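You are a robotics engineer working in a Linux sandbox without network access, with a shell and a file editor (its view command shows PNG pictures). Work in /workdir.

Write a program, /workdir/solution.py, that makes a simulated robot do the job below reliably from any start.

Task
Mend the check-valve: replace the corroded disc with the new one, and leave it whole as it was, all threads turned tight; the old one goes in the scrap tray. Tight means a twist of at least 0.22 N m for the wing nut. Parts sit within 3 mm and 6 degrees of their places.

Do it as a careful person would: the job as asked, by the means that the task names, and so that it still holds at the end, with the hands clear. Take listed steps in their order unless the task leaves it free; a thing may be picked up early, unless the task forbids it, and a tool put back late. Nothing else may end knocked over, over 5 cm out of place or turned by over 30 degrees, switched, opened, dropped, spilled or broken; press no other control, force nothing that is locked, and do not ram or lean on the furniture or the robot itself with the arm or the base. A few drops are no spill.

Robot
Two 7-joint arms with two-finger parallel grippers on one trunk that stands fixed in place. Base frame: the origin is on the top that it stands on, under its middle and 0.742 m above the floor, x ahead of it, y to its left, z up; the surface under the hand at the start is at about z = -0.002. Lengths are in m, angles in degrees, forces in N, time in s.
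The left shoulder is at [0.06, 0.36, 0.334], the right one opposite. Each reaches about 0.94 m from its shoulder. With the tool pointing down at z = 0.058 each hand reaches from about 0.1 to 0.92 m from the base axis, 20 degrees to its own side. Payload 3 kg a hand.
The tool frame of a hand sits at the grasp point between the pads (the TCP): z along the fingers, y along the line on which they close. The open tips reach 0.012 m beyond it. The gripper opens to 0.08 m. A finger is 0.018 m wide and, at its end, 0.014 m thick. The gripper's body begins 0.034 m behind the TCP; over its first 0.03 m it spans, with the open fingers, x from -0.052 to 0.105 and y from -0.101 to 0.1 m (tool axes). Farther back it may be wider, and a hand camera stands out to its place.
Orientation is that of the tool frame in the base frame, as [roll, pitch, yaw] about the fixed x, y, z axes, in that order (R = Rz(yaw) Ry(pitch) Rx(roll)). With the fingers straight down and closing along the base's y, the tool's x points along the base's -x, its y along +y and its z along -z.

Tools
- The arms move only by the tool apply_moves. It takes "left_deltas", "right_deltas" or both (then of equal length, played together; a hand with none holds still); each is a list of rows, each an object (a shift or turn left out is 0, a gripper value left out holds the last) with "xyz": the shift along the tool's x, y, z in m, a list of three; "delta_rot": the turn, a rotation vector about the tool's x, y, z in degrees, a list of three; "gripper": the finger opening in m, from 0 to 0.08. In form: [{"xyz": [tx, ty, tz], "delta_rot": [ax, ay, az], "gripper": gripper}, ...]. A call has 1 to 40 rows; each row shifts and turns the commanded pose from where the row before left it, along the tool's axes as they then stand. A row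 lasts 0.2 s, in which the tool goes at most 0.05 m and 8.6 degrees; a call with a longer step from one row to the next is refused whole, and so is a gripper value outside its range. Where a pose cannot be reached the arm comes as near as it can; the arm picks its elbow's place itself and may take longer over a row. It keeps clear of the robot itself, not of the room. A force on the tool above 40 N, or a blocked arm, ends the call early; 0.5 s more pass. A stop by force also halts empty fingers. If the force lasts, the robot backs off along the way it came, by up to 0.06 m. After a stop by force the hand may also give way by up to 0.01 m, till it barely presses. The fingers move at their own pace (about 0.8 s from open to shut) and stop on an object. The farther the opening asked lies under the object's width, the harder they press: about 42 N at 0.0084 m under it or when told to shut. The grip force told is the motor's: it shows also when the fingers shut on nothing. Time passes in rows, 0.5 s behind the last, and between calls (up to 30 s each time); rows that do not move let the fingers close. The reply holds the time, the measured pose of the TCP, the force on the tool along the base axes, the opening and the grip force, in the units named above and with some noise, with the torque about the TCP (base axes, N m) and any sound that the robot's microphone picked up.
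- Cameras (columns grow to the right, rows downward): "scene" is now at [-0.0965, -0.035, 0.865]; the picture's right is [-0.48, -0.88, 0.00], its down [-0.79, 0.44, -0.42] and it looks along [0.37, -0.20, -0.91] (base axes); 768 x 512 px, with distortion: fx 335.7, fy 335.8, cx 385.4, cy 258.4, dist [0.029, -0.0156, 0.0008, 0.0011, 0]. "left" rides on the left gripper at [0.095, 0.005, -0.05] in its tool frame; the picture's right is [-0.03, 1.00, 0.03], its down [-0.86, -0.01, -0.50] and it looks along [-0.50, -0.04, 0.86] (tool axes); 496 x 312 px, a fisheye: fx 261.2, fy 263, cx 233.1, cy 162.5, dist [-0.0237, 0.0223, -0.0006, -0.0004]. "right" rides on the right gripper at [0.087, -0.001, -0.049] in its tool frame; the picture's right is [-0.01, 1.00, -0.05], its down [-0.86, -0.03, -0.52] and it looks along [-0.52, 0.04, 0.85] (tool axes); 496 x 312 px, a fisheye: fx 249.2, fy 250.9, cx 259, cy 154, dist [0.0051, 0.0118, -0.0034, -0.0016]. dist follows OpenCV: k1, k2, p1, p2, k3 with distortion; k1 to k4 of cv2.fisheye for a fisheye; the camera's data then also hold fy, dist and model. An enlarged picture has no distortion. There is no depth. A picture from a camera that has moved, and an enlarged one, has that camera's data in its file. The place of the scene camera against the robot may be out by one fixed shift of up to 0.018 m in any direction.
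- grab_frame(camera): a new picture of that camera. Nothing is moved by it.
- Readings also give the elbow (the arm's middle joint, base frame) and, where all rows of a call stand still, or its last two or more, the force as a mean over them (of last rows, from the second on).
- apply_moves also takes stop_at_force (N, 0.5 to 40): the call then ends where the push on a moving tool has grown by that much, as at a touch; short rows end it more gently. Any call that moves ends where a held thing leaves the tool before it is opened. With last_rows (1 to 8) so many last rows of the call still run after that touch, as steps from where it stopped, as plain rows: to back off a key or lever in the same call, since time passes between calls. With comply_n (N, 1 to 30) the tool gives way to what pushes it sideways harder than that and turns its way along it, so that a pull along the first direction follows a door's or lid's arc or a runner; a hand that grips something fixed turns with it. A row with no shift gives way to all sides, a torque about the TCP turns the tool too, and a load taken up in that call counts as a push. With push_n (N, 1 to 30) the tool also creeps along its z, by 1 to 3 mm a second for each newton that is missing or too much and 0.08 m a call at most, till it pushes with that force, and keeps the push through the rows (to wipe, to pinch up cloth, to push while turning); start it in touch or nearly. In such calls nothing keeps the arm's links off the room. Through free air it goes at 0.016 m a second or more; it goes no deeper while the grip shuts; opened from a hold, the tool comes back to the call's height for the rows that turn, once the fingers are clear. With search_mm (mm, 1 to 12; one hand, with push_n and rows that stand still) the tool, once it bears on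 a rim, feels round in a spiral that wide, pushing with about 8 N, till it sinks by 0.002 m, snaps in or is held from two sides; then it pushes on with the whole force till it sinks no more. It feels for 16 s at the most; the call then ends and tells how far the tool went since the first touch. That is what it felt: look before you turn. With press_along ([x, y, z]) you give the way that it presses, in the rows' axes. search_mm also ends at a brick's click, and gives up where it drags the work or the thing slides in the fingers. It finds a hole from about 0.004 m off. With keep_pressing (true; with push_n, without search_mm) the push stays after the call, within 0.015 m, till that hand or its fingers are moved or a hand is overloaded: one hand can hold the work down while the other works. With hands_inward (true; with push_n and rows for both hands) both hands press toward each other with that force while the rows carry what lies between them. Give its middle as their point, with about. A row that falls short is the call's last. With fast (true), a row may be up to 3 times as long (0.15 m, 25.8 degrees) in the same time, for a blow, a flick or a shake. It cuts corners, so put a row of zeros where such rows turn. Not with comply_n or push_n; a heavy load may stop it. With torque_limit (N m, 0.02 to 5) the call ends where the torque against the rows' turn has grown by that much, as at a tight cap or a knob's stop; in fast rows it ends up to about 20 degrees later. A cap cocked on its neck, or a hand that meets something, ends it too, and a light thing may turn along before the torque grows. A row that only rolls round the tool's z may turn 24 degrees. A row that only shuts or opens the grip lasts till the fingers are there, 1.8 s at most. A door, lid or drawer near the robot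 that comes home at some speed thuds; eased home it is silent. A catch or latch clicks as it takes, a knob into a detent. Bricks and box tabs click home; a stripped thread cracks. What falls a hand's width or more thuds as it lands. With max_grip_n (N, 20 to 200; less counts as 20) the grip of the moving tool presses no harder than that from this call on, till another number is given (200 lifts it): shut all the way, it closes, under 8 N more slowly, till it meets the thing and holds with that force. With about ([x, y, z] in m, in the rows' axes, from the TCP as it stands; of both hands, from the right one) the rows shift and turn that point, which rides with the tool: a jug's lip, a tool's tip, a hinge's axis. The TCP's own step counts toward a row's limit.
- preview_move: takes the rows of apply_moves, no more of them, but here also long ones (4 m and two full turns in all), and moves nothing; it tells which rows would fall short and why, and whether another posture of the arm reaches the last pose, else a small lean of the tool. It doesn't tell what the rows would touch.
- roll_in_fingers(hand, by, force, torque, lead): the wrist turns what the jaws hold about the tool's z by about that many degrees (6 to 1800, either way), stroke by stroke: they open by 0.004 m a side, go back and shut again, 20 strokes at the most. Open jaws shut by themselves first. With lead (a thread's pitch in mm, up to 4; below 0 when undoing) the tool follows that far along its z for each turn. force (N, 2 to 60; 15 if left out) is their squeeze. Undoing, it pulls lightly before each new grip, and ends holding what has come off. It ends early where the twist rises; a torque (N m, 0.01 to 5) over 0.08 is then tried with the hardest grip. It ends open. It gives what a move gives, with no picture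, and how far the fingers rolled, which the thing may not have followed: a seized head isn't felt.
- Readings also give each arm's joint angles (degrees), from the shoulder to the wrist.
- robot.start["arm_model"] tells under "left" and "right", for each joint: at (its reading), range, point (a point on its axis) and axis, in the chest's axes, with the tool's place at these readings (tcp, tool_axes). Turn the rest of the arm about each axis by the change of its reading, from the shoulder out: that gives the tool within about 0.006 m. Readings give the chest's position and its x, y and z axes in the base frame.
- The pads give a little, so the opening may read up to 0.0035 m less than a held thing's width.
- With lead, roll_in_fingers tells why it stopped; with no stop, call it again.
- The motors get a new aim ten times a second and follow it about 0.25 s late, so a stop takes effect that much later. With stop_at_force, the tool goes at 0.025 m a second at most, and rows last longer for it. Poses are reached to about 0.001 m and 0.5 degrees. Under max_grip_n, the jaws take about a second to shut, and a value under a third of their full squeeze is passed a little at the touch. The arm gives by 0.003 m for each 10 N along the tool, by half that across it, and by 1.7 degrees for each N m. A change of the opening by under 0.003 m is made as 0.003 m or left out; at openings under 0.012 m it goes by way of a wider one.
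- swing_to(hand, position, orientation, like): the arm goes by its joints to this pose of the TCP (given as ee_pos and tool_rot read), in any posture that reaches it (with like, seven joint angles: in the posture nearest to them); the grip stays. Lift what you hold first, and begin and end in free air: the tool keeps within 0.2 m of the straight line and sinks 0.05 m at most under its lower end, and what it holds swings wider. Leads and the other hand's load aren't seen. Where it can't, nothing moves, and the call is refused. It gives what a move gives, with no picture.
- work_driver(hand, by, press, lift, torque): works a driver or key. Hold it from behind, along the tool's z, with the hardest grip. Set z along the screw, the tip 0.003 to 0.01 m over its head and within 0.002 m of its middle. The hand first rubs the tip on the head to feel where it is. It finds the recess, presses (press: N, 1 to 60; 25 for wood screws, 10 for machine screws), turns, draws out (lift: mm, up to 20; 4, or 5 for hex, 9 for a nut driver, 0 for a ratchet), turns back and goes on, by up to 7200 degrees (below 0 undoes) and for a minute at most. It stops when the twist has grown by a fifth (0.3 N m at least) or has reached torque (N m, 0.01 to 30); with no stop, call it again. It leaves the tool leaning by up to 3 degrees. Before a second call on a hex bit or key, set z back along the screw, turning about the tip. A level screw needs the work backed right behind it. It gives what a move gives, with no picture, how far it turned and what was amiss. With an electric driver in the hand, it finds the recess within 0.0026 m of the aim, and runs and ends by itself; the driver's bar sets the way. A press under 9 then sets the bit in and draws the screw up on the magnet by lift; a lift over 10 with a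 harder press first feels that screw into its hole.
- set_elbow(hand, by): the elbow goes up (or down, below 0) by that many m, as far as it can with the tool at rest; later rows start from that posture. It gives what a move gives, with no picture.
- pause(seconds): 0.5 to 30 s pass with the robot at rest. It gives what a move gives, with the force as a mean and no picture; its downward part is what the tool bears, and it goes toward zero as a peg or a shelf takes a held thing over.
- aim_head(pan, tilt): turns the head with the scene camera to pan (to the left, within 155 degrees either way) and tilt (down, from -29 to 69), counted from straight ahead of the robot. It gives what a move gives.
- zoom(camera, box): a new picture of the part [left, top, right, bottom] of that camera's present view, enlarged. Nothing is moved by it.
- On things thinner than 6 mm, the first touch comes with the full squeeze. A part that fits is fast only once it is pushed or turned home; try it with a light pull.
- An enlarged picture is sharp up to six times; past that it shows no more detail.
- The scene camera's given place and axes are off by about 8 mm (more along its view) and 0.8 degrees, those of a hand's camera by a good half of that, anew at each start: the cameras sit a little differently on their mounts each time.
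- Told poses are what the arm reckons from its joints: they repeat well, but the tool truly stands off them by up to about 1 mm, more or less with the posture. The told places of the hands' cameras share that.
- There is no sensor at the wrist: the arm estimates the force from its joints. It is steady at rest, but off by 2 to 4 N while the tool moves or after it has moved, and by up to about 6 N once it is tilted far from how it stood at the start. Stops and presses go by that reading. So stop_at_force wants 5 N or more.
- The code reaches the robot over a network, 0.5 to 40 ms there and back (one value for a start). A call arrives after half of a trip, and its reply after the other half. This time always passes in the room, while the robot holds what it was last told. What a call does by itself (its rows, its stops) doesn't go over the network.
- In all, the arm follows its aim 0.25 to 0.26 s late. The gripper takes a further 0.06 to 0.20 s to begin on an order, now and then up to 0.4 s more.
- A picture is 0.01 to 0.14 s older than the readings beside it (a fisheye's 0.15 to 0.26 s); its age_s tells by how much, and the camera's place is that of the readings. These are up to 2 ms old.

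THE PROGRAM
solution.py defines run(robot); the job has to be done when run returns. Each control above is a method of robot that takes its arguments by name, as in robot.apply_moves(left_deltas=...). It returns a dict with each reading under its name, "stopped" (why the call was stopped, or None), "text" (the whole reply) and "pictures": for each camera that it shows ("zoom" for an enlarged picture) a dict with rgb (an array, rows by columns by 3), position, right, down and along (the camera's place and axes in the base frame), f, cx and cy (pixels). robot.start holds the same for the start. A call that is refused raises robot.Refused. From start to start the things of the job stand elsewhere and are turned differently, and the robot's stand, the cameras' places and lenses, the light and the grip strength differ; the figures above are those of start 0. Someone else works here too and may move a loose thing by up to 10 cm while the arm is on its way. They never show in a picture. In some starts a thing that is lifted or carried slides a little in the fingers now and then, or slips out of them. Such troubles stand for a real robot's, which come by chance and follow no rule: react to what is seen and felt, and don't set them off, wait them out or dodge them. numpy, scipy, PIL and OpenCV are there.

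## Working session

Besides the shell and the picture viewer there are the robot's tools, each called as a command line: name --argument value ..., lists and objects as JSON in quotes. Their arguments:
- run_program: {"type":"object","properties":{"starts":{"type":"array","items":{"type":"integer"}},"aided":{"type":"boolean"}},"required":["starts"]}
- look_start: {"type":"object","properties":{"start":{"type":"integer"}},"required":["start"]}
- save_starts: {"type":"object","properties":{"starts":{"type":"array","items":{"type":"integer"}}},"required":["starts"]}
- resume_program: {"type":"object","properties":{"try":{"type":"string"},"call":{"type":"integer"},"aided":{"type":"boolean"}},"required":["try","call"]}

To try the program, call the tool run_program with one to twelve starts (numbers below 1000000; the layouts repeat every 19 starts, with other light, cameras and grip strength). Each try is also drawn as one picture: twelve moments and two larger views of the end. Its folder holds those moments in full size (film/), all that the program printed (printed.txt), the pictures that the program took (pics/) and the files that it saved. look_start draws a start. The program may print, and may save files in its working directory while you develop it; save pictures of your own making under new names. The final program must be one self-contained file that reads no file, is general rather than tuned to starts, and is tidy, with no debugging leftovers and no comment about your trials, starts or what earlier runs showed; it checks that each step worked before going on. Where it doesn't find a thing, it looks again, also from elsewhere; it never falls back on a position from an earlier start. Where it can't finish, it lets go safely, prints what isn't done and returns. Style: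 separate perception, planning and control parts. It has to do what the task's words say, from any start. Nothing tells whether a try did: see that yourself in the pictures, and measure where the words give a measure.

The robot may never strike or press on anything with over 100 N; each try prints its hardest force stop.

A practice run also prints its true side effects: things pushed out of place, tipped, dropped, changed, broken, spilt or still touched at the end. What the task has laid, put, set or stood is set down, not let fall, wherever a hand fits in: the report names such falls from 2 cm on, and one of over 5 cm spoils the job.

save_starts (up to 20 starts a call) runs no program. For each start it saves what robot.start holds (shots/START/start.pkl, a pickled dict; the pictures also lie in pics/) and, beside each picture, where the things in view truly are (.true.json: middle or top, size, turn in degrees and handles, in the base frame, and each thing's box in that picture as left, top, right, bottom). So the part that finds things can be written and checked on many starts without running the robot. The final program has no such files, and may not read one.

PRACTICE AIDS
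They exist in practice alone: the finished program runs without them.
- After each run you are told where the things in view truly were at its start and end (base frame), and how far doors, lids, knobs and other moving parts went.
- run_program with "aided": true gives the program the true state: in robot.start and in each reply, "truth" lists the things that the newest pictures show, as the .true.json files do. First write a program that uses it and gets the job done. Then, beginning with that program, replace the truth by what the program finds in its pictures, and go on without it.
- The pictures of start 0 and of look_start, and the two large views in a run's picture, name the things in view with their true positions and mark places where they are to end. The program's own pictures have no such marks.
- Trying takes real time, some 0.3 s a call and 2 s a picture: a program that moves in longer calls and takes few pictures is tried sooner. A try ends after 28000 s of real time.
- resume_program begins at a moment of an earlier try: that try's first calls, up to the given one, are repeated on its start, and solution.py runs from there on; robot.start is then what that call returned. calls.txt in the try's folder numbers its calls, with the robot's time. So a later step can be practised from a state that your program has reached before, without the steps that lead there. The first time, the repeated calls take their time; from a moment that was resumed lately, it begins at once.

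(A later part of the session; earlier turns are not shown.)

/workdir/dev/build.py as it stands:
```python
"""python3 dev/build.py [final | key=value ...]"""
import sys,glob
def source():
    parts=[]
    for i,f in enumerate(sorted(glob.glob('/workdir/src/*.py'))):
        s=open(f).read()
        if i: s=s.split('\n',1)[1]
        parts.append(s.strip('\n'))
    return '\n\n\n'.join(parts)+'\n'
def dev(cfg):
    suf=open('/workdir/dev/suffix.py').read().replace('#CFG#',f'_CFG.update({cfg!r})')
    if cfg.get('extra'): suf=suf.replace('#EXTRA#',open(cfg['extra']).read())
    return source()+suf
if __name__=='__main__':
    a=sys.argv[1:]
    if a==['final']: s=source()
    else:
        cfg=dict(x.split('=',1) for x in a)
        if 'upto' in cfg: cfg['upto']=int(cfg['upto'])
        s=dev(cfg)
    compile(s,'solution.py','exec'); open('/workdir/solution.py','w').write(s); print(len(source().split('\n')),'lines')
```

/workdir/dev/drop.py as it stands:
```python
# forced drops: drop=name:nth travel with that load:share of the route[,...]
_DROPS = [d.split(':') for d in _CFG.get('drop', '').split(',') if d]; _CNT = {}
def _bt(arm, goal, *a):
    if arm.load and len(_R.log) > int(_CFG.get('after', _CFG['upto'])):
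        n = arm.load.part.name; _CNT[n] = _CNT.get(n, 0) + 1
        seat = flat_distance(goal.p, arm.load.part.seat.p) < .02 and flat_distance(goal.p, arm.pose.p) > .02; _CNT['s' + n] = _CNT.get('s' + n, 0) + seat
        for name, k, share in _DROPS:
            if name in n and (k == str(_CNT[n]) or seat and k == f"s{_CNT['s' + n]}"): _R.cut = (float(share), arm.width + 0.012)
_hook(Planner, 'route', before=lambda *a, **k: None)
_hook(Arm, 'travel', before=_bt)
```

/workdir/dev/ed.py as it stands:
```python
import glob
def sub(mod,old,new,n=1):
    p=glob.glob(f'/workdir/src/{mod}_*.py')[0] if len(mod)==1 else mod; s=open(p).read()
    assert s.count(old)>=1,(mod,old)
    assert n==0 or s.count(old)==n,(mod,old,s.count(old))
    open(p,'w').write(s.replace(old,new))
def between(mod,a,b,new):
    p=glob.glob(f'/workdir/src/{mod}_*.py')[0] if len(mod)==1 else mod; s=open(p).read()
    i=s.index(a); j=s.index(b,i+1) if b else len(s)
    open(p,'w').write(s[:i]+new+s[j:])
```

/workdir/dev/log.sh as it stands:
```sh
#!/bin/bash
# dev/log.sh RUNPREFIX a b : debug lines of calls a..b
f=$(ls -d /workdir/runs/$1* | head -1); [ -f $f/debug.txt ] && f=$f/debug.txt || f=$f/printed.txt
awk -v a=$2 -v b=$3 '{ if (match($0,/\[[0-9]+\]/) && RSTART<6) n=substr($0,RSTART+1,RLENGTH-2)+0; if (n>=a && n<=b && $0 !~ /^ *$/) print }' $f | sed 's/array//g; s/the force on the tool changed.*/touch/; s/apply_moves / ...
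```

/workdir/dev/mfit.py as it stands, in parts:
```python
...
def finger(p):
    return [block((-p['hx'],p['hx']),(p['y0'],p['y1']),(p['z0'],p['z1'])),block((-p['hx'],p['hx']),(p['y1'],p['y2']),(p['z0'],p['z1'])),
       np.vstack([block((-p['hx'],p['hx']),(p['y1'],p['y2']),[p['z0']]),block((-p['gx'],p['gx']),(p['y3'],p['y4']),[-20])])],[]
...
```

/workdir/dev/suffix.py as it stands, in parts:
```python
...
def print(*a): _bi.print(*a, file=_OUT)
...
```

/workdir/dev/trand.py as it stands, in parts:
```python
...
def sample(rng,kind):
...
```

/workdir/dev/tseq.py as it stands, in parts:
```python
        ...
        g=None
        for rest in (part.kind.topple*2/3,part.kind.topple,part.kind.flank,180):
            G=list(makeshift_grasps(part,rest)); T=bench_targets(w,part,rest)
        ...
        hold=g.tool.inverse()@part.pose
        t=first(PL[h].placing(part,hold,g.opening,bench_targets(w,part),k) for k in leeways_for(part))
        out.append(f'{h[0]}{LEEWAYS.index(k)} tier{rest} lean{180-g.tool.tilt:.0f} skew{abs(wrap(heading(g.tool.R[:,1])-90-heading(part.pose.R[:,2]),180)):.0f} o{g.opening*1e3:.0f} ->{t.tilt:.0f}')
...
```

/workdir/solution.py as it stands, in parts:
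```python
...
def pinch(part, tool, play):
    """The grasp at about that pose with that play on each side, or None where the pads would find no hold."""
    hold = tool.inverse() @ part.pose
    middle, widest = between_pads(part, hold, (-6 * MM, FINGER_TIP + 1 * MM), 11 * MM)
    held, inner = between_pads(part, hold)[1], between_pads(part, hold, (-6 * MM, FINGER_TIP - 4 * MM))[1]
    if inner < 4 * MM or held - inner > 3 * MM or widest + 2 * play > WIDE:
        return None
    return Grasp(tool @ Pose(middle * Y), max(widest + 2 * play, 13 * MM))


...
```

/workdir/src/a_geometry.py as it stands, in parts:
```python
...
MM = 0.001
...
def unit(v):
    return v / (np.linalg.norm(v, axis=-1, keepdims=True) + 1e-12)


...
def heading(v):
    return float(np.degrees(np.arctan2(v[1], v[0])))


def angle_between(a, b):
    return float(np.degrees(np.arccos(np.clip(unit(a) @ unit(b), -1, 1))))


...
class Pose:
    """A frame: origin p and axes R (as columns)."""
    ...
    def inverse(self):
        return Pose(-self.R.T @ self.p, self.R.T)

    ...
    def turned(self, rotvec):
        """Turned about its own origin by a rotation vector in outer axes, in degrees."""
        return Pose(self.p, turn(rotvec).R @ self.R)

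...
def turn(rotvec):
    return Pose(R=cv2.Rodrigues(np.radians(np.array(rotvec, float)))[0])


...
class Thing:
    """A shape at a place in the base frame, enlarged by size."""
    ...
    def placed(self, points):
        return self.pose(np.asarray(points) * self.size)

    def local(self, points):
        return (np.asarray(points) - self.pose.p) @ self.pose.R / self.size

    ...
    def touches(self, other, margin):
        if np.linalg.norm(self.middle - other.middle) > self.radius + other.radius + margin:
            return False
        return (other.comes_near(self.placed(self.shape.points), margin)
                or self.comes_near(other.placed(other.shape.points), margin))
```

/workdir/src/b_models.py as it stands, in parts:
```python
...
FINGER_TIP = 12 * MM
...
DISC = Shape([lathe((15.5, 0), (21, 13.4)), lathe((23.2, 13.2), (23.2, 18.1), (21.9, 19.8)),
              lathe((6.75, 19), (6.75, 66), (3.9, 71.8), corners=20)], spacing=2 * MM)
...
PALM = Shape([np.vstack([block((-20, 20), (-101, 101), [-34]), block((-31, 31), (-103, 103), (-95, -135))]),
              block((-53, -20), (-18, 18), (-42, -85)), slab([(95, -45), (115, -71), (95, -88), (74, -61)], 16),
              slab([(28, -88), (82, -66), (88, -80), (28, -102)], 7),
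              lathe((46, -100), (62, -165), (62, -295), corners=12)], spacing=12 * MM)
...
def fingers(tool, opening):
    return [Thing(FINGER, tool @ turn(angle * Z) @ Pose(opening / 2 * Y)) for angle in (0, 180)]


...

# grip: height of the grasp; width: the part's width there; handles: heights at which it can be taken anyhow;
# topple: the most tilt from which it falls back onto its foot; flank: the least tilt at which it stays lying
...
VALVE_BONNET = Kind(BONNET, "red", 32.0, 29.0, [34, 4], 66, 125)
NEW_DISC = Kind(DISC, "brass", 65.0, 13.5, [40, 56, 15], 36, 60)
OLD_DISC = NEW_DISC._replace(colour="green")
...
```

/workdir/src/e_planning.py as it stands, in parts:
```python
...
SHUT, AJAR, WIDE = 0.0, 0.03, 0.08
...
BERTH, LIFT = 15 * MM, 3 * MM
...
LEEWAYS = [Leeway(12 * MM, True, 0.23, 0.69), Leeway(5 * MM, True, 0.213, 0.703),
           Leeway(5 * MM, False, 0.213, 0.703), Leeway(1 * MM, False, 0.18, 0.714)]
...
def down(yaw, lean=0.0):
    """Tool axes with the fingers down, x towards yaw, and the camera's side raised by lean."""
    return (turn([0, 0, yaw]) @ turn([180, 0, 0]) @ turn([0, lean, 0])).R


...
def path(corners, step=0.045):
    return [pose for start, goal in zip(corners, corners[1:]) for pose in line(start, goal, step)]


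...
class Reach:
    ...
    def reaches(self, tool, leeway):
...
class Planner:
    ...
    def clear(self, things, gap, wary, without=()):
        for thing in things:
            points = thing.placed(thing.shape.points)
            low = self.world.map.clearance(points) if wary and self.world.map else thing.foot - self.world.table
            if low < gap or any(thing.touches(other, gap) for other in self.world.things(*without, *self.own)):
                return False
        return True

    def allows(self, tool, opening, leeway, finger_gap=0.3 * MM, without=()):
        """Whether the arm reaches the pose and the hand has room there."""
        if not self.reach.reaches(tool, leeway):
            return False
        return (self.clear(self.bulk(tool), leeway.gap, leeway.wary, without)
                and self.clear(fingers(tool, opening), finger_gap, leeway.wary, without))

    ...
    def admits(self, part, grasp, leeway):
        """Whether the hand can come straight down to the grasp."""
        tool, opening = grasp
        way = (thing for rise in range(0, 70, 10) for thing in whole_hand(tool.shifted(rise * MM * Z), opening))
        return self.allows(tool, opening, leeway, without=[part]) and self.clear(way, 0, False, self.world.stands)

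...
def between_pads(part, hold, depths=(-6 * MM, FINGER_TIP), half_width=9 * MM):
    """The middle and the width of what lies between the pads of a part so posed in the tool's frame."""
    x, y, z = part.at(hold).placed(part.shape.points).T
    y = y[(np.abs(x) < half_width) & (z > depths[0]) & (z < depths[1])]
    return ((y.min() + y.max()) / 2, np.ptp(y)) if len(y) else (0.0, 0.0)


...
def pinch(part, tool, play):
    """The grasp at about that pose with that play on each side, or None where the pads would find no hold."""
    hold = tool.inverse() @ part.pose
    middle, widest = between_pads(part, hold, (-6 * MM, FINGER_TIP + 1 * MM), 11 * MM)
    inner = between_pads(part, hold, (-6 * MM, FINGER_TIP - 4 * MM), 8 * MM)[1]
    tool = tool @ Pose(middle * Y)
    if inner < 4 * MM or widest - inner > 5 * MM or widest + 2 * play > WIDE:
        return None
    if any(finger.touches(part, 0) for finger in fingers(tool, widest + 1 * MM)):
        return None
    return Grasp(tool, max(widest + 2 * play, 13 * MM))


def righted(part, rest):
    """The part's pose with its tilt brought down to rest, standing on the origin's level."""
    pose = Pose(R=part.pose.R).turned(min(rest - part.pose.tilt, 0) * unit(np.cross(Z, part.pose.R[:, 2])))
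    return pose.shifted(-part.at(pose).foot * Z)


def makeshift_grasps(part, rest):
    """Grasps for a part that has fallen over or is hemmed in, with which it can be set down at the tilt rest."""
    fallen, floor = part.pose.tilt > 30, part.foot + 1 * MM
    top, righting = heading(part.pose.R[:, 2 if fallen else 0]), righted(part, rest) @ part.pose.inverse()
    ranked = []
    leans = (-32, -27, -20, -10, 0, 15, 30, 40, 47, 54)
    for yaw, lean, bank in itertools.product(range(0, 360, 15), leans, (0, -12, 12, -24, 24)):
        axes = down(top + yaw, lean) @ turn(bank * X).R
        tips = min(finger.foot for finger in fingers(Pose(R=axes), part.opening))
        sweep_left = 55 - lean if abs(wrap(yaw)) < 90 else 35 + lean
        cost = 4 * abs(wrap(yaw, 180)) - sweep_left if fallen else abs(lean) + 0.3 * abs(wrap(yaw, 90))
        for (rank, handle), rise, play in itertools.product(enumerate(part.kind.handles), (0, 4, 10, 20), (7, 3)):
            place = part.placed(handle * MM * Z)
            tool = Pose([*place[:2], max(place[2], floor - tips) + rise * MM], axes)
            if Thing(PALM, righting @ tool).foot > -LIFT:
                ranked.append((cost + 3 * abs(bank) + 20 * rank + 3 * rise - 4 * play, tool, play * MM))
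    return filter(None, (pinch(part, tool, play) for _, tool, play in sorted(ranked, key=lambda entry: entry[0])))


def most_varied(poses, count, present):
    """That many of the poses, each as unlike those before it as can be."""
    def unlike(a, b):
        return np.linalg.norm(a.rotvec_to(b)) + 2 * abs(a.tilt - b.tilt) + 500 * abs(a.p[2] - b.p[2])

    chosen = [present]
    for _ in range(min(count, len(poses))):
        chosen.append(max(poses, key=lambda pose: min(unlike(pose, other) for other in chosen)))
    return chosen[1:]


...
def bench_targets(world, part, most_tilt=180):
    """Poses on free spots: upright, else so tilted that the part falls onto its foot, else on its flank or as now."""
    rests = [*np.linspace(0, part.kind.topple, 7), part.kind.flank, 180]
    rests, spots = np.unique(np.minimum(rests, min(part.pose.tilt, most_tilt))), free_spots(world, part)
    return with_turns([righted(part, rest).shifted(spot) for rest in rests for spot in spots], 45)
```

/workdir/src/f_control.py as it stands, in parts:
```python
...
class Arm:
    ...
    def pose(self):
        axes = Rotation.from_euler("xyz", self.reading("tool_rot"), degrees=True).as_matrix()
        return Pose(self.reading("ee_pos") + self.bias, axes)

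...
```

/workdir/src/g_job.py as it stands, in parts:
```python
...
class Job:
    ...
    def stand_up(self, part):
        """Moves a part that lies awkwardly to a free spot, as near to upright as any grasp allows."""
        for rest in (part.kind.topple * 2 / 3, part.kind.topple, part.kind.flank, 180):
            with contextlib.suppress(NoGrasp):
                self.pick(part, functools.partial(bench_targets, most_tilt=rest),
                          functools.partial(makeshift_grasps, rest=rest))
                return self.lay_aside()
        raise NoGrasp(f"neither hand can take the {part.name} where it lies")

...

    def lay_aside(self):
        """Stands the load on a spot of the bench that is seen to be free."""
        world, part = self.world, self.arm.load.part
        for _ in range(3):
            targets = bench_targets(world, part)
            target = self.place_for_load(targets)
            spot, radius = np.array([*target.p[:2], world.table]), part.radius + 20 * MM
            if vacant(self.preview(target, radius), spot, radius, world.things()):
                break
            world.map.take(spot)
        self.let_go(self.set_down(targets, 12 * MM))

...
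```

```bash
cd /workdir/dev; python3 - <<'E'
from ed import *
sub('e','''    inner = between_pads(part, hold, (-6 * MM, FINGER_TIP - 4 * MM), 8 * MM)[1]
    tool = tool @ Pose(middle * Y)
    if inner < 4 * MM or widest - inner > 5 * MM or widest + 2 * play > WIDE:''','''    held, inner = between_pads(part, hold)[1], between_pads(part, hold, (-6 * MM, FINGER_TIP - 4 * MM))[1]
    tool = tool @ Pose(middle * Y)
    if inner < 4 * MM or held - inner > 3 * MM or widest + 2 * play > WIDE:''')
E
cat > tnone.py <<'E'
import sys,time; sys.path[:0]=['/workdir/src','/workdir/dev','/workdir']
from trand import *
rng=np.random.default_rng(7)
for i in range(30):
    s,w,PL,part,tilt=sample(rng,'nut')
    if i not in (1,5,10,14,15,25): continue
    G=list(makeshift_grasps(part,180)); k=LEEWAYS[3]; C=collections.Counter()
    for g in G:
        f=PL['left'].clear(fingers(*g),.3*MM,False,[part]); 
        p=Thing(PALM,g.tool); pv=not p.touches(w.valve,MM); pl=not p.touches(w.leaflet,MM); pa=PL['left'].clear([p],MM,False,[part])
        r=[PL[h].reach.reaches(g.tool,k) for h in PL]
        C['f']+=f; C['f+valve']+=f and pv; C['f+valve+leaf']+=f and pv and pl; C['f+palm']+=f and pa; C['f+palm+reach']+=f and pa and any(r)
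        if f and pa and any(r): C['allows']+=any(PL[h].allows(*g,k,without=[part]) for h in PL); C['admits']+=any(PL[h].admits(part,g,k) for h in PL)
    print(i,s,tilt,(w.valve.local(part.middle)*1e3).round()[:2],len(G),dict(C))
E
cd ..; python3 dev/tnone.py
```

```text
1 14 90 [48. 90.] 3582 {'f': 2503, 'f+valve': 976, 'f+valve+leaf': 24, 'f+palm': 2, 'f+palm+reach': 2, 'allows': 2, 'admits': 2}
5 0 116 [ 82. -64.] 3182 {'f': 1052, 'f+valve': 572, 'f+valve+leaf': 572, 'f+palm': 0, 'f+palm+reach': 0}
10 10 90 [ 13. -56.] 4056 {'f': 451, 'f+valve': 185, 'f+valve+leaf': 185, 'f+palm': 0, 'f+palm+reach': 0}
14 14 116 [ 97. -42.] 2868 {'f': 70, 'f+valve': 30, 'f+valve+leaf': 30, 'f+palm': 1, 'f+palm+reach': 0}
15 1 90 [-37.  65.] 4160 {'f': 279, 'f+valve': 68, 'f+valve+leaf': 2, 'f+palm': 0, 'f+palm+reach': 0}
25 1 90 [ 52. -50.] 4160 {'f': 377, 'f+valve': 223, 'f+valve+leaf': 223, 'f+palm': 12, 'f+palm+reach': 2, 'allows': 2, 'admits': 2}
```

```bash
cd /workdir; python3 dev/build.py extra=dev/drop.py replay=/workdir/runs/031_start9/log.pkl upto=128 stop=put_aside; sed -i 's/^if _CFG\[.stop.\]: _hook(Job, _CFG\[.stop.\], _stop)/if _CFG["stop"]: _hook(Job, _CFG["stop"], lambda *a, **k: (len(_R.log) > _R.upto or _R.upto > 9999) and _stop())/' dev/suffix.py; grep -n '_CFG\["stop"\]' dev/suffix.py; python3 dev/build.py extra=dev/drop.py replay=/workdir/runs/023_start9/log.pkl upto=112 drop=bonnet:1:0.15 stop=put_aside
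```

```text
1744 lines
96:if _CFG["stop"]: _hook(Job, _CFG["stop"], lambda *a, **k: (len(_R.log) > _R.upto or _R.upto > 9999) and _stop())
1744 lines
```

resume_program --try "runs/023_start9" --call 112 --aided true

```text
start 9: the program ran to its end; ended at 645 s after 125 calls; force stops 0; side effects: none; picture: runs/032_start9/film.png
truly, at the start (base frame, m): new disc middle [0.405, -0.091, 0.027], turned -158.0 degrees; valve bonnet middle [0.404, -0.222, 0.083], turned -85.0 degrees; wing nut middle [0.399, -0.166, 0.083], turned -85.0 degrees; wing nut middle [0.409, -0.278, 0.085], turned -178.0 degrees; scrap tray top [0.356, -0.437, -0.005], turned -64.0 degrees; valve leaflet middle [0.638, -0.092, 0.121], turned -89.0 degrees; scrap tray middle [0.356, -0.437, 0.006], turned -64.0 degrees; clamping nut middle [0.417, -0.645, 0.0], turned -92.0 degrees; clamping nut middle [0.349, -0.646, 0.0], turned -76.0 degrees; channel plate middle [0.411, -0.78, 0.008], turned -93.0 degrees; channel plate middle [0.335, -0.788, 0.008], turned -85.0 degrees; channel plate middle [0.531, -0.775, 0.008], turned -85.0 degrees; plate rest middle [0.386, -0.803, -0.001], turned -88.0 degrees; channel plate middle [0.275, -0.805, 0.008], turned -85.0 degrees
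truly, at the end (base frame, m): new disc middle [0.405, -0.091, 0.027], turned -158.0 degrees; valve bonnet middle [0.186, -0.025, 0.013], turned 122.0 degrees; wing nut middle [0.303, -0.043, 0.003], turned -11.0 degrees; wing nut middle [0.353, 0.038, 0.003], turned 166.0 degrees; corroded disc middle [0.404, -0.222, 0.055], turned -85.0 degrees; injector leaflet middle [0.525, 0.469, 0.121], turned -67.0 degrees; copper ring middle [0.227, 0.281, 0.008], turned -76.0 degrees; ring peg middle [0.227, 0.281, 0.001], turned -76.0 degrees; cap nut middle [0.334, 0.316, 0.021], turned -53.0 degrees; nozzle middle [0.34, 0.388, 0.02], turned -75.0 degrees; valve leaflet middle [0.638, -0.092, 0.121], turned -89.0 degrees; stop disc middle [0.228, 0.371, -0.002], turned -100.0 degrees; scrap tray middle [0.356, -0.437, 0.006], turned -64.0 degrees
[113] the bonnet left the fingers
[128] neither hand has room or reach for the bonnet
[128] neither hand has room or reach for the bonnet
[128] neither hand has room or reach for the bonnet
[133] the bonnet left the fingers
[148] neither hand has room or reach for the bonnet
[148] neither hand has room or reach for the bonnet
[148] neither hand has room or reach for the bonnet
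[163] the bonnet is not where it was
[178] neither hand has room or reach for the bonnet
stop: asked
calls 237 clock 645 real 300 cpu 73
```

```bash
cd /workdir; dev/log.sh 032 112 400 170 | grep -v "neither hand has" | cut -c1-170 | head -40
```

```text
[112] 305s held bonnet shift [0.1 0.3 0. ] turn [0. 0.1 0.2] sup 0.73 err [ 0.3 -0.7 -0.6] yaw -0.4 tilt 0.1/0 #29
 [113] 
[113] 321s MISHAP the bonnet left the fingers
[113] 321s == free_hand left
[115] 324s == put_aside bonnet left
[121] 338s sightings bonnet [([ 273.9, -243.5, 20.3])] ['#30', '#31', '#32']
[128] 354s anyhow bonnet [ 267.7 -234.6 35.2] yaw -56.8 sup 0.81 err [-0.2 -0.6 0.3] yaw 0.2 tilt 179.8/180 ['#33', '#34', '#35']
[130] 375s match bonnet [ 267.5 -234.3 35.2] yaw -56.7 sup 0.88 err [-0.5 -0.3 0.3] yaw 0.3 tilt 179.8/180 #36
 [133] stopped in row 3 (left hand): the held thing left the tool; is now the measured one
[133] 380s MISHAP the bonnet left the fingers
[133] 380s == free_hand left
[135] 383s == put_aside bonnet left
[141] 394s sightings bonnet [([ 275.4, -229.5, 33.3])] ['#37', '#38', '#39']
[148] 409s anyhow bonnet [ 276.2 -231.9 35. ] yaw -48.0 sup 0.83 err [0.3 0.2 0.1] yaw 0.0 tilt 179.6/180 ['#40', '#41', '#42']
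[151] 436s match bonnet [ 275.9 -231.7 35. ] yaw -47.9 sup 0.84 err [-0. 0.4 0.1] yaw 0.1 tilt 179.6/180 #43
[155] 441s held bonnet shift [-3.4 -2.6 -3.3] turn [ 10. -10. -10.9] sup 0.15 err [ 11.5 -29.9 3.1] yaw -8.9 tilt 172.6/124 #44
[157] 446s bare True [ 223.8 -162.5 -8.7] #45
[159] 448s held bonnet shift [-10. -4.2 -6.6] turn [ 12. -20.3 -7.2] sup 0.34 err [ 16.7 -20.9 -23.3] yaw -36.4 tilt 125.5/70 #46
 [160] stopped in row 28 (left hand): touch
[160] 454s lowered, left -11.5 F [-1.4 -0.3 -2.9]
[163] 458s match bonnet [ 239.6 -142.6 21.1] yaw -20.5 sup 0.10 err [ 33.8 -18.7 -5.6] yaw -24.5 tilt 125.2/124 #47
[163] 458s MISHAP the bonnet is not where it was
[163] 458s == free_hand left
[164] 459s == put_aside bonnet left
[170] 474s sightings bonnet [([ 204.8, -113.8, 32.5])] ['#48', '#49', '#50']
[178] 493s anyhow bonnet [ 209.4 -124.3 26.2] yaw -176.6 sup 0.73 err [ 0.3 -0.4 -0. ] yaw -0.6 tilt 123.8/124 ['#51', '#52', '#53']
[193] 538s calib [ 403.9 -222.6 -8.9] yaw -84.4 size 0.9988 cam [ 4.4 -1.2 1.8] [-0.2 -0.3 0.1] ['0.54#54', '0.64#55', '0.70#56', '0.70#57', '0.68#58']
[196] 551s match bonnet [ 209.6 -125.4 26.2] yaw 3.5 sup 0.67 err [ 0.4 -1.5 -0. ] yaw -0.5 tilt 123.8/124 #59
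[198] 555s MISHAP the fingers missed the bonnet
[198] 555s == free_hand right
[200] 558s == put_aside bonnet right
[202] 566s match bonnet [ 209.5 -123.1 26.2] yaw 3.8 sup 0.80 err [ 0.2 -0.1 -0. ] yaw 0.8 tilt 123.8/124 #60
[204] 570s MISHAP the fingers missed the bonnet
[204] 570s == free_hand right
[206] 573s == put_aside bonnet right
[208] 580s match bonnet [ 208.5 -121.3 26.2] yaw 4.4 sup 0.66 err [ 0. -0.4 -0. ] yaw 0.4 tilt 123.8/124 #61
[212] 587s held bonnet shift [3.1 0.3 0.6] turn [ 4.3 -5.6 -4. ] sup 0.70 err [-0.3 -1.1 -0.2] yaw -0.1 tilt 124.4/125 #62
[215] 598s bare True [183.8 -32.5 -8.7] #63
[217] 600s held bonnet shift [ 0.4 -0.3 -0.1] turn [-0. 0.2 -0.1] sup 0.78 err [-0.5 -0.3 -1.1] yaw 0.9 tilt 43.8/44 #64
 [218] stopped in row 16 (right hand): touch
```

```bash
cd /workdir/dev; python3 - <<'E'
from ed import *
between('e','def makeshift_grasps(part, rest):','def most_varied','''def makeshift_grasps(part, rest):
    """Grasps for a part that has fallen over or is hemmed in, with which it can be set down at the tilt rest."""
    top, floor = heading(part.pose.R[:, 2 if 30 < part.pose.tilt < 150 else 0]), part.foot + 1 * MM
    righting = righted(part, rest) @ part.pose.inverse()
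    ranked = []
    leans = (-32, -27, -20, -10, 0, 15, 30, 40, 47, 54)
    for yaw, lean, bank in itertools.product(range(0, 360, 15), leans, range(-36, 37, 12)):
        axes = down(top + yaw, lean) @ turn(bank * X).R
        tips = min(finger.foot for finger in fingers(Pose(R=axes), part.opening))
        closing = np.abs(axes[:, 1] @ part.pose.R)
        skew = angle_between(closing, closing * ([1, 1, 0] if part.shape is DISC else closing == closing.max()))
        for (rank, handle), rise, play in itertools.product(enumerate(part.kind.handles), (0, 4, 10, 20), (7, 3)):
            place = part.placed(handle * MM)
            tool = Pose([*place[:2], max(place[2], floor - tips) + rise * MM], axes)
            if Thing(PALM, righting @ tool).foot > -LIFT:
                ranked.append((4 * skew + abs(lean) + abs(bank) + 30 * rank + 5 * rise - 4 * play, tool, play * MM))
    return filter(None, (pinch(part, tool, play) for _, tool, play in sorted(ranked, key=lambda entry: entry[0])))


''')
sub('b','[15, 5]','[15 * Z, 5 * Z]')
sub('b','[34, 4]','[34 * Z, 9 * Z - 29 * Y, 9 * Z + 29 * Y, -5 * Z, 4 * Z]')
sub('b','[40, 56, 15]','[40 * Z, 56 * Z, 15 * Z]')
sub('b','handles: heights at which','handles: points at which')
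sub('/workdir/dev/trand.py','[124.5]','[124.5,124.5,180]')
E
cd ..; (timeout 500 python3 dev/tseq.py bonnet 12 2 > /tmp/a.txt; python3 dev/tseq.py disc 10 3 >> /tmp/a.txt ) & timeout 500 python3 dev/tseq.py nut 14 7; wait; cat /tmp/a.txt
```

```text
0 17 90 [ 49. -99.] ['l1 tier90 lean0 skew75 o40 ->90', 'l1 tier36 lean41 skew37 o36 ->36'] 24s
1 14 90 [48. 90.] ['r3 tier90 lean19 skew78 o37 ->90', 'l1 tier24.0 lean41 skew7 o38 ->24'] 22s
2 2 90 [  21. -122.] ['l3 tier90 lean10 skew30 o47 ->90', 'l1 tier24.0 lean40 skew0 o48 ->18'] 15s
3 5 90 [   5. -171.] ['l1 tier90 lean10 skew90 o35 ->90', 'l1 tier24.0 lean30 skew0 o48 ->24'] 10s
4 16 90 [259. -49.] ['r1 tier90 lean0 skew30 o49 ->90', 'l1 tier24.0 lean40 skew0 o50 ->18'] 13s
5 0 116 [ 82. -64.] ['NONE'] 15s
6 17 116 [ -7. -80.] ['l3 tier180 lean10 skew0 o47 ->116', 'l3 tier36 lean27 skew0 o47 ->90', 'l1 tier24.0 lean20 skew0 o47 ->18'] 29s
7 13 90 [-163.   -5.] ['l1 tier24.0 lean23 skew11 o40 ->24'] 3s
10 10 90 [ 13. -56.] ['NONE'] 28s
11 8 116 [  70. -137.] ['l1 tier90 lean19 skew87 o29 ->90', 'l1 tier36 lean41 skew37 o38 ->36'] 11s
13 5 90 [-203.  -31.] ['l1 tier24.0 lean20 skew15 o48 ->24'] 2s
0 15 124.5 [-120.  -72.] ['l1 tier44.0 lean36 skew90 o23 ->44'] 3s
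1 4 124.5 [ 157. -165.] ['r1 tier66 lean52 skew85 o28 ->66'] 11s
2 18 124.5 [  29. -122.] ['l1 tier44.0 lean36 skew30 o75 ->44'] 3s
3 9 180.0 [ 91. -89.] ['l1 tier44.0 lean15 skew90 o76 ->180', 'l1 tier125 lean10 skew0 o63 ->125', 'l1 tier44.0 lean16 skew28 o62 ->44'] 23s
4 1 180.0 [-158.  -58.] ['l1 tier44.0 lean0 skew90 o77 ->180', 'l1 tier125 lean10 skew0 o63 ->125', 'l1 tier44.0 lean36 skew45 o62 ->44'] 23s
5 4 124.5 [ 281. -117.] ['r1 tier44.0 lean36 skew90 o57 ->44'] 3s
6 11 124.5 [-48. -96.] ['l1 tier44.0 lean29 skew24 o70 ->44'] 3s
7 9 180.0 [  -4. -145.] ['l1 tier44.0 lean0 skew90 o76 ->180', 'l1 tier125 lean10 skew0 o63 ->125', 'l1 tier44.0 lean16 skew28 o62 ->44'] 24s
8 12 180.0 [-290.   58.] ['l1 tier44.0 lean0 skew90 o75 ->180', 'l1 tier125 lean12 skew15 o68 ->125', 'l1 tier44.0 lean36 skew90 o58 ->44'] 35s
9 18 124.5 [-205.  -95.] ['l1 tier44.0 lean41 skew76 o62 ->44'] 3s
10 18 124.5 [  34. -109.] ['l1 tier44.0 lean16 skew28 o63 ->44'] 3s
11 7 180.0 [-106. -133.] ['l1 tier44.0 lean0 skew90 o77 ->180', 'l1 tier125 lean10 skew0 o63 ->125', 'l1 tier44.0 lean57 skew47 o69 ->44'] 23s
1 13 109 [ 49. -82.] ['r3 tier24.0 lean57 skew2 o56 ->24'] 6s
2 14 60 [-217.  -40.] ['l1 tier24.0 lean0 skew0 o27 ->18'] 8s
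3 17 60 [-147.  -26.] ['l1 tier24.0 lean27 skew0 o27 ->0'] 8s
4 9 60 [320.  23.] ['r1 tier24.0 lean0 skew0 o28 ->0'] 10s
5 5 109 [ -53. -119.] ['l3 tier24.0 lean47 skew0 o58 ->30'] 9s
6 0 109 [  -6. -137.] ['l1 tier60 lean12 skew30 o63 ->60', 'l1 tier24.0 lean0 skew0 o28 ->0'] 32s
7 6 109 [41. 86.] ['r1 tier36 lean19 skew42 o62 ->36'] 10s
8 4 109 [ -90. -200.] ['l1 tier24.0 lean20 skew0 o27 ->18'] 3s
```

```bash
cd /workdir/dev; python3 - <<'E'
from ed import *
sub('e','''    pose = Pose(R=part.pose.R).turned(min(rest - part.pose.tilt, 0) * unit(np.cross(Z, part.pose.R[:, 2])))
''','''    axis = part.pose.R[:, 0] if part.pose.tilt > 170 else unit(np.cross(Z, part.pose.R[:, 2]))
    pose = Pose(R=part.pose.R).turned(min(rest - part.pose.tilt, 0) * axis)
''')
sub('e','''    righting = righted(part, rest) @ part.pose.inverse()
''','''    barely, amply = (righted(part, share * rest) @ part.pose.inverse() for share in (1, 0.6))
''')
sub('e','''            if Thing(PALM, righting @ tool).foot > -LIFT:
                ranked.append((4 * skew + abs(lean) + abs(bank) + 30 * rank + 5 * rise - 4 * play, tool, play * MM))
''','''            if Thing(PALM, barely @ tool).foot > -LIFT:
                cost = 4 * skew + abs(lean) + abs(bank) + 30 * rank + 5 * rise - 4 * play
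                ranked.append((cost + 30 * (Thing(PALM, amply @ tool).foot < 0), tool, play * MM))
''')
sub('g','(part.kind.topple * 2 / 3, part.kind.topple, part.kind.flank, 180)','(part.kind.topple, part.kind.flank, 180)')
sub('g','return self.lay_aside()','return self.lay_aside(rest)')
sub('g','def lay_aside(self):','def lay_aside(self, most_tilt=180):')
sub('g','targets = bench_targets(world, part)\n','targets = bench_targets(world, part, most_tilt)\n')
sub('/workdir/dev/tseq.py','part.kind.topple*2/3,','')
sub('/workdir/dev/tseq.py','bench_targets(w,part),k','T,k')
E
cd ..; python3 dev/build.py extra=dev/drop.py replay=/workdir/runs/023_start9/log.pkl upto=112 drop=bonnet:1:0.15 stop=put_aside
```

```text
1746 lines
```

resume_program --try "runs/023_start9" --call 112 --aided true

```text
start 9: the program ran to its end; ended at 365 s after 24 calls; force stops 0; side effects: none; picture: runs/033_start9/film.png
truly, at the start (base frame, m): new disc middle [0.405, -0.091, 0.027], turned -158.0 degrees; valve bonnet middle [0.404, -0.222, 0.083], turned -85.0 degrees; wing nut middle [0.399, -0.166, 0.083], turned -85.0 degrees; wing nut middle [0.409, -0.278, 0.085], turned -178.0 degrees; scrap tray top [0.356, -0.437, -0.005], turned -64.0 degrees; valve leaflet middle [0.638, -0.092, 0.121], turned -89.0 degrees; scrap tray middle [0.356, -0.437, 0.006], turned -64.0 degrees; clamping nut middle [0.417, -0.645, 0.0], turned -92.0 degrees; clamping nut middle [0.349, -0.646, 0.0], turned -76.0 degrees; channel plate middle [0.411, -0.78, 0.008], turned -93.0 degrees; channel plate middle [0.335, -0.788, 0.008], turned -85.0 degrees; channel plate middle [0.531, -0.775, 0.008], turned -85.0 degrees; plate rest middle [0.386, -0.803, -0.001],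 turned -88.0 degrees; channel plate middle [0.275, -0.805, 0.008], turned -85.0 degrees
truly, at the end (base frame, m): new disc middle [0.405, -0.091, 0.027], turned -158.0 degrees; valve bonnet middle [0.131, -0.247, 0.013], turned -34.0 degrees; wing nut middle [0.303, -0.043, 0.003], turned -11.0 degrees; scrap tray top [0.356, -0.437, -0.005], turned -64.0 degrees; scrap tray middle [0.356, -0.437, 0.006], turned -64.0 degrees
[113] the bonnet left the fingers
stop: asked
calls 136 clock 365 real 71 cpu 24
```

```bash
cd /workdir; dev/log.sh 033 112 400 170 | grep -v "neither hand has" | cut -c1-170 | head -40
```

```text
[112] 305s held bonnet shift [0.1 0.3 0. ] turn [0. 0.1 0.2] sup 0.73 err [ 0.3 -0.7 -0.6] yaw -0.4 tilt 0.1/0 #29
 [113] 
[113] 323s MISHAP the bonnet left the fingers
[113] 323s == free_hand left
[115] 326s == put_aside bonnet left
[121] 340s sightings bonnet [] ['#30', '#31', '#32']
[127] 356s sightings bonnet [([ 99.5, -223.7, 2. ])] ['#33', '#34', '#35']
[135] 365s anyhow bonnet [ 130.7 -247. -8.8] yaw -34.3 sup 0.84 err [-0.3 -0. 0.2] yaw -0.3 tilt 0.2/0 ['#36', '#37', '#38']
stop: asked
```

```bash
cd /workdir; python3 dev/build.py
```

```text
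1746 lines
```

run_program --starts '[39,40,41,43,44,51]' --aided true

```text
start 39: the program ran to its end; ended at 1039 s after 407 calls; force stops 0; side effects: none; picture: runs/034_start39/film.png
truly, at the start (base frame, m): new disc middle [0.44, -0.29, 0.032], turned -161.0 degrees; valve bonnet middle [0.352, -0.273, 0.087], turned -97.0 degrees; wing nut middle [0.358, -0.217, 0.088], turned -97.0 degrees; wing nut middle [0.345, -0.33, 0.088], turned -97.0 degrees; scrap tray top [0.276, -0.446, -0.001], turned -108.0 degrees; valve leaflet middle [0.601, -0.356, 0.125], turned -94.0 degrees; scrap tray middle [0.276, -0.446, 0.011], turned -108.0 degrees; clamping nut middle [0.294, -0.67, 0.003], turned -118.0 degrees; cap nut middle [0.385, 0.17, 0.027], turned -102.0 degrees; clamping nut middle [0.228, -0.682, 0.003], turned -118.0 degrees
truly, at the end (base frame, m): new disc middle [0.352, -0.274, 0.059], turned -162.0 degrees; valve bonnet middle [0.351, -0.274, 0.087], turned -97.0 degrees; wing nut middle [0.358, -0.217, 0.088], turned -17.0 degrees; wing nut middle [0.345, -0.33, 0.088], turned 82.0 degrees; corroded disc middle [0.273, -0.445, 0.036], turned 55.0 degrees; scrap tray top [0.276, -0.446, -0.001], turned -108.0 degrees; injector leaflet middle [0.613, 0.383, 0.125], turned -79.0 degrees; nozzle middle [0.461, 0.332, 0.025], turned -142.0 degrees; cap nut middle [0.385, 0.17, 0.027], turned -102.0 degrees; stop disc middle [0.334, 0.28, 0.001], turned -50.0 degrees
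[65] the wing nut left the fingers
[141] the corroded disc left the fingers
[171] neither hand has room or reach for the corroded disc
[171] neither hand has room or reach for the corroded disc
[201] neither hand has room or reach for the corroded disc
[209] neither hand has room or reach for the corroded disc
[216] the corroded disc left the fingers
[241] the corroded disc is not where it was
The valve has its new disc and is closed tight; the corroded disc is in the scrap tray.
calls 408 clock 1039 real 950 cpu 108

start 40: the program ran to its end; ended at 747 s after 283 calls; force stops 0; side effects: none; picture: runs/034_start40/film.png
truly, at the start (base frame, m): new disc middle [0.361, -0.157, 0.029], turned -102.0 degrees; valve bonnet middle [0.315, -0.302, 0.082], turned -87.0 degrees; wing nut middle [0.313, -0.247, 0.085], turned 171.0 degrees; wing nut middle [0.318, -0.357, 0.085], turned 148.0 degrees; scrap tray top [0.3, -0.479, -0.002], turned -88.0 degrees; valve leaflet middle [0.55, -0.384, 0.132], turned -85.0 degrees; scrap tray middle [0.3, -0.479, 0.009], turned -88.0 degrees; cap nut middle [0.332, 0.225, 0.021], turned -136.0 degrees; clamping nut middle [0.337, -0.716, 0.002], turned -64.0 degrees
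truly, at the end (base frame, m): new disc middle [0.315, -0.302, 0.055], turned -102.0 degrees; valve bonnet middle [0.315, -0.303, 0.082], turned -88.0 degrees; wing nut middle [0.313, -0.247, 0.083], turned 176.0 degrees; wing nut middle [0.318, -0.357, 0.083], turned -95.0 degrees; corroded disc middle [0.297, -0.478, 0.033], turned -87.0 degrees; scrap tray top [0.3, -0.479, -0.002], turned -88.0 degrees; injector leaflet middle [0.475, 0.409, 0.132], turned -88.0 degrees; cap nut middle [0.332, 0.225, 0.021], turned -136.0 degrees; nozzle middle [0.325, 0.3, 0.022], turned -87.0 degrees
The valve has its new disc and is closed tight; the corroded disc is in the scrap tray.
calls 284 clock 747 real 704 cpu 33

start 41: the program ran to its end; ended at 710 s after 235 calls; force stops 0; side effects: none; picture: runs/034_start41/film.png
truly, at the start (base frame, m): new disc middle [0.387, -0.114, 0.026], turned -1.0 degrees; valve bonnet middle [0.319, -0.259, 0.08], turned -88.0 degrees; wing nut middle [0.318, -0.204, 0.082], turned 104.0 degrees; wing nut middle [0.321, -0.313, 0.08], turned -88.0 degrees; scrap tray top [0.274, -0.417, -0.005], turned -96.0 degrees; valve leaflet middle [0.542, -0.25, 0.116], turned -89.0 degrees; scrap tray middle [0.274, -0.417, 0.006], turned -96.0 degrees
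truly, at the end (base frame, m): new disc middle [0.319, -0.259, 0.053], turned -1.0 degrees; valve bonnet middle [0.319, -0.259, 0.079], turned -88.0 degrees; wing nut middle [0.44, -0.178, 0.004], turned 2.0 degrees; wing nut middle [0.257, 0.03, 0.002], turned -18.0 degrees; corroded disc middle [0.275, -0.417, 0.03], turned 120.0 degrees; scrap tray top [0.274, -0.417, -0.005], turned -96.0 degrees; injector leaflet middle [0.491, 0.472, 0.116], turned -88.0 degrees; nozzle middle [0.343, 0.323, 0.022], turned -89.0 degrees; cap nut middle [0.276, 0.28, 0.019], turned -84.0 degrees
[139] the left arm fell short of its goal
[207] the wing nut is not where it was
[229] neither hand has room or reach for the wing nut
[229] neither hand has room or reach for the wing nut
[229] neither hand has room or reach for the wing nut
[229] neither hand has room or reach for the wing nut
[229] neither hand can take the wing nut where it lies
[230] neither hand has room or reach for the wing nut
[230] neither hand has room or reach for the wing nut
[230] neither hand has room or reach for the wing nut
Stopped because neither hand can take the wing nut where it lies. Not done: screw the first nut on; screw the second nut on; tighten both nuts in turn
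calls 236 clock 710 real 2147 cpu 1590

start 43: the program ran to its end; ended at 759 s after 288 calls; force stops 0; side effects: none; picture: runs/034_start43/film.png
truly, at the start (base frame, m): new disc middle [0.347, -0.097, 0.027], turned 105.0 degrees; valve bonnet middle [0.36, -0.264, 0.081], turned -86.0 degrees; wing nut middle [0.356, -0.209, 0.083], turned 52.0 degrees; wing nut middle [0.365, -0.319, 0.083], turned 16.0 degrees; scrap tray top [0.326, -0.48, -0.004], turned -97.0 degrees; valve leaflet middle [0.564, -0.322, 0.131], turned -80.0 degrees; scrap tray middle [0.326, -0.48, 0.008], turned -97.0 degrees
truly, at the end (base frame, m): new disc middle [0.361, -0.264, 0.054], turned 150.0 degrees; valve bonnet middle [0.361, -0.263, 0.081], turned -86.0 degrees; wing nut middle [0.356, -0.209, 0.082], turned 4.0 degrees; wing nut middle [0.365, -0.319, 0.082], turned 59.0 degrees; corroded disc middle [0.325, -0.482, 0.031], turned -86.0 degrees; scrap tray top [0.326, -0.48, -0.004], turned -97.0 degrees; injector leaflet middle [0.525, 0.5, 0.131], turned -82.0 degrees; nozzle middle [0.356, 0.357, 0.023], turned -153.0 degrees; cap nut middle [0.322, 0.26, 0.021], turned -38.0 degrees
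The valve has its new disc and is closed tight; the corroded disc is in the scrap tray.
calls 289 clock 759 real 724 cpu 31

start 44: the program ran to its end; ended at 792 s after 297 calls; force stops 0; side effects: none; picture: runs/034_start44/film.png
truly, at the start (base frame, m): new disc middle [0.27, -0.073, 0.033], turned -179.0 degrees; valve bonnet middle [0.345, -0.24, 0.087], turned -83.0 degrees; wing nut middle [0.339, -0.185, 0.09], turned -167.0 degrees; wing nut middle [0.352, -0.294, 0.09], turned -38.0 degrees; scrap tray top [0.259, -0.447, 0.002], turned -134.0 degrees; valve leaflet middle [0.594, -0.218, 0.134], turned -85.0 degrees; scrap tray middle [0.259, -0.447, 0.012], turned -134.0 degrees; clamping nut middle [0.317, -0.625, 0.006], turned -128.0 degrees
truly, at the end (base frame, m): new disc middle [0.345, -0.24, 0.06], turned -135.0 degrees; valve bonnet middle [0.346, -0.24, 0.087], turned -83.0 degrees; wing nut middle [0.339, -0.185, 0.088], turned 49.0 degrees; wing nut middle [0.352, -0.294, 0.088], turned -40.0 degrees; corroded disc middle [0.279, -0.467, 0.037], turned -113.0 degrees; scrap tray top [0.259, -0.447, 0.002], turned -134.0 degrees; injector leaflet middle [0.469, 0.473, 0.134], turned -91.0 degrees; cap nut middle [0.312, 0.276, 0.029], turned -69.0 degrees; nozzle middle [0.321, 0.389, 0.028], turned -109.0 degrees
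The valve has its new disc and is closed tight; the corroded disc is in the scrap tray.
calls 298 clock 792 real 730 cpu 33

start 51: the program ran to its end; ended at 713 s after 273 calls; force stops 0; side effects: none; picture: runs/034_start51/film.png
truly, at the start (base frame, m): new disc middle [0.244, -0.171, 0.035], turned -103.0 degrees; valve bonnet middle [0.386, -0.251, 0.09], turned -90.0 degrees; wing nut middle [0.386, -0.194, 0.091], turned -90.0 degrees; wing nut middle [0.386, -0.307, 0.091], turned -90.0 degrees; scrap tray top [0.365, -0.427, 0.003], turned -96.0 degrees; scrap tray middle [0.365, -0.427, 0.014], turned -96.0 degrees; valve leaflet middle [0.633, -0.291, 0.129], turned -91.0 degrees; cap nut middle [0.403, 0.201, 0.029], turned -84.0 degrees; clamping nut middle [0.282, -0.665, 0.007], turned -67.0 degrees
truly, at the end (base frame, m): new disc middle [0.386, -0.251, 0.063], turned -103.0 degrees; valve bonnet middle [0.387, -0.251, 0.09], turned -90.0 degrees; wing nut middle [0.386, -0.194, 0.091], turned 117.0 degrees; wing nut middle [0.386, -0.307, 0.091], turned -39.0 degrees; corroded disc middle [0.367, -0.417, 0.039], turned 119.0 degrees; scrap tray top [0.365, -0.427, 0.003], turned -96.0 degrees; injector leaflet middle [0.606, 0.446, 0.129], turned -87.0 degrees; nozzle middle [0.377, 0.385, 0.029], turned -91.0 degrees; cap nut middle [0.403, 0.201, 0.029], turned -84.0 degrees; stop disc middle [0.341, 0.302, 0.005], turned -32.0 degrees; copper ring middle [0.327, 0.213, 0.019], turned -127.0 degrees
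The valve has its new disc and is closed tight; the corroded disc is in the scrap tray.
calls 274 clock 713 real 677 cpu 29
```

```bash
cd /workdir; dev/log.sh 034_start41 20 230 170 | grep -v "neither hand has\|twist\|stopped in\|lowered\|held" | cut -c1-170 | head -60; grep -n "leaflet" runs/034_start41/debug.txt | head -3
```

```text
[20] 33s calib [ 318.7 -259.7 -8. ] yaw -88.6 size 0.9648 cam [3.2 1. 1.2] [ 0.1 0. -0.2] ['0.73#1', '0.44#2', '0.56#3', '0.51#4', '0.59#5', '0.67#6']
[20] 33s leaflet [ 454.5 -247.3 -8. ] yaw 1.0 0.44 err [12.5 4.5 16. ] yaw -90.0 tilt 0.0/0 #7
[27] 55s tray [ 272.7 -417.4 -8. ] yaw 174.5 [141. 112. 60.] #8
[27] 55s sightings new disc [([ 386.8, -115.7, 14.2])] ['#9', '#10', '#11']
[34] 74s anyhow new disc [ 387.1 -114.5 -7.9] yaw 55.2 sup 0.74 err [ 0.1 -0.4 0.8] yaw 56.2 tilt 0.1/0 ['#12', '#13', '#14']
[34] 74s == take_off wing nut left
[36] 84s stud h 0.13 (was 0.00) yaw 12 dyaw 12 sup 0.83 err [-0.7 -1.3 -1.1] yaw -0.5 tilt 0.0/0 #16
[42] 103s stud h 2.46 (was 0.95) yaw 67 dyaw -1 sup 0.86 err [-0.4 -0.7 0.3] yaw -0.4 tilt 0.0/0 #17
[64] 174s bare True [258.7 -69.7 -8. ] #19
[72] 186s match wing nut [255.3 -69.2 -8. ] yaw 157.3 sup 0.77 err [-1.7 -0.2 0.9] yaw 0.3 tilt 0.0/0 #22
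[72] 186s == put_aside wing nut left
[72] 186s == take_off wing nut left
[74] 190s stud h -1.04 (was 0.00) yaw 0 dyaw 0 sup 0.79 err [-0.5 -0.9 -0.2] yaw -0.5 tilt 0.0/0 #23
[80] 206s stud h -1.12 (was 0.00) yaw 65 dyaw 0 sup 0.85 err [-0.8 -0.7 -0.3] yaw -0.6 tilt 0.0/0 #24
[112] 319s bare True [258.7 30.3 -8. ] #26
[118] 328s match wing nut [255.9 30.7 -8. ] yaw -18.3 sup 0.78 err [-1.1 0.7 0.9] yaw -0.3 tilt 0.0/0 #28
[118] 328s == put_aside wing nut left
[118] 328s == put_aside bonnet left
[120] 332s match bonnet [ 318.7 -259.3 58. ] yaw -88.2 sup 0.72 err [-0.3 -0.3 0.2] yaw -0.2 tilt 0.0/0 #29
[126] 342s bare True [ 168.7 -139.7 -8. ] #31
[132] 351s match bonnet [ 169.9 -139. -8. ] yaw -89.2 sup 0.56 err [-0.1 -0. 1.2] yaw -0.2 tilt 0.0/0 #33
[132] 351s == scrap corroded disc left
[134] 356s match corroded disc [ 318.7 -258.6 18.7] yaw -87.7 sup 0.44 err [-0.3 0.4 0.3] yaw 0.3 tilt 0.0/0 #34
 [139] left hand out of reach, approached as far as the arm can: row 20 (row 20: the arm would meet the other arm; short by 0.004 m and 3.0 degrees)
[139] 368s MISHAP the left arm fell short of its goal
[139] 368s == free_hand left
[143] 374s bare True [328.7 -19.7 -8. ] #37
[149] 383s match corroded disc [328.9 -19.2 -8. ] yaw -1.1 sup 0.63 err [-0.1 -0.2 0.7] yaw -0.1 tilt 0.0/0 #39
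[149] 383s == scrap corroded disc left
[155] 396s tray [ 273.5 -416.9 -8. ] yaw 173.5 [150. 112. 60.] err [-0.5 0.1 1. ] yaw 89.5 tilt 0.0/0 #40
[157] 401s match corroded disc [329.2 -18.9 -8. ] yaw -0.7 sup 0.65 err [0.2 0.1 0.7] yaw 0.3 tilt 0.0/0 #41
[163] 412s tray seen 0.76 err [-0.5 0.1 1. ] yaw 89.5 tilt 0.0/0 #43
[169] 421s match corroded disc [ 274.3 -417.2 -4. ] yaw 119.9 sup 0.72 err [-0.7 -0.2 0.7] yaw -0.1 tilt 0.0/0 #45
[169] 421s == put_in new disc left
[171] 428s match new disc [ 387.6 -114. -7.9] yaw -126.2 sup 0.83 err [0.6 0. 0.8] yaw 54.8 tilt 0.0/0 #46
[182] 447s match new disc [ 320.2 -258.9 18.7] yaw -124.6 sup 0.53 err [1.2 0.1 0.3] yaw 56.4 tilt 0.0/0 #49
[182] 447s == put_in bonnet left
[184] 450s match bonnet [ 169.8 -138.8 -8. ] yaw -89.2 sup 0.56 err [-0.2 0.2 1.2] yaw -0.2 tilt 0.0/0 #50
[194] 468s match bonnet [ 318.6 -259.8 58. ] yaw -88.4 sup 0.70 err [-0.4 -0.8 0.2] yaw -0.4 tilt 0.0/0 #53
[194] 468s == screw_on wing nut left
[196] 473s match wing nut [255.4 -69.1 -8. ] yaw 157.1 sup 0.77 err [-1.6 -0.1 0.9] yaw 0.1 tilt 0.0/0 #54
[207] 491s stud h 2.05 (was 10.12) yaw -61 dyaw -7 sup 0.16 err [-122.6 -27.4 78.9] yaw 28.3 tilt 0.0/33 #57
[207] 491s MISHAP the wing nut is not where it was
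[207] 491s == free_hand left
[208] 493s == screw_on wing nut left
[216] 506s anyhow wing nut [ 322.8 -193.2 73.8] yaw -15.3 sup 0.27 err [-119.5 -25.7 67.7] yaw -17.3 tilt 101.1/33 ['#58', '#59', '#60']
[222] 532s sightings wing nut [([ 432.7, -175.7, -0.8])] ['#61', '#62', '#63']
[229] 549s anyhow wing nut [ 441.3 -173.2 -4.5] yaw 2.3 sup 0.69 err [-0.6 -0.7 0.7] yaw 0.3 tilt 32.5/33 ['#64', '#65', '#66']
[229] 549s MISHAP neither hand can take the wing nut where it lies
[229] 549s == free_hand left
[230] 581s == screw_on wing nut left
[230] 581s MISHAP neither hand can take the wing nut where it lies
[230] 581s == free_hand left
2:[5] 10s leaflet [ 447.6 -257.3  -20.9] yaw -1.0 0.45999999999999996 err [ 5.6 -9.   3.1] yaw 88.0 tilt 0.0/0 #0
4:[20] 33s leaflet [ 454.5 -247.3   -8. ] yaw 1.0 0.44 err [12.5  4.5 16. ] yaw -90.0 tilt 0.0/0 #7
```

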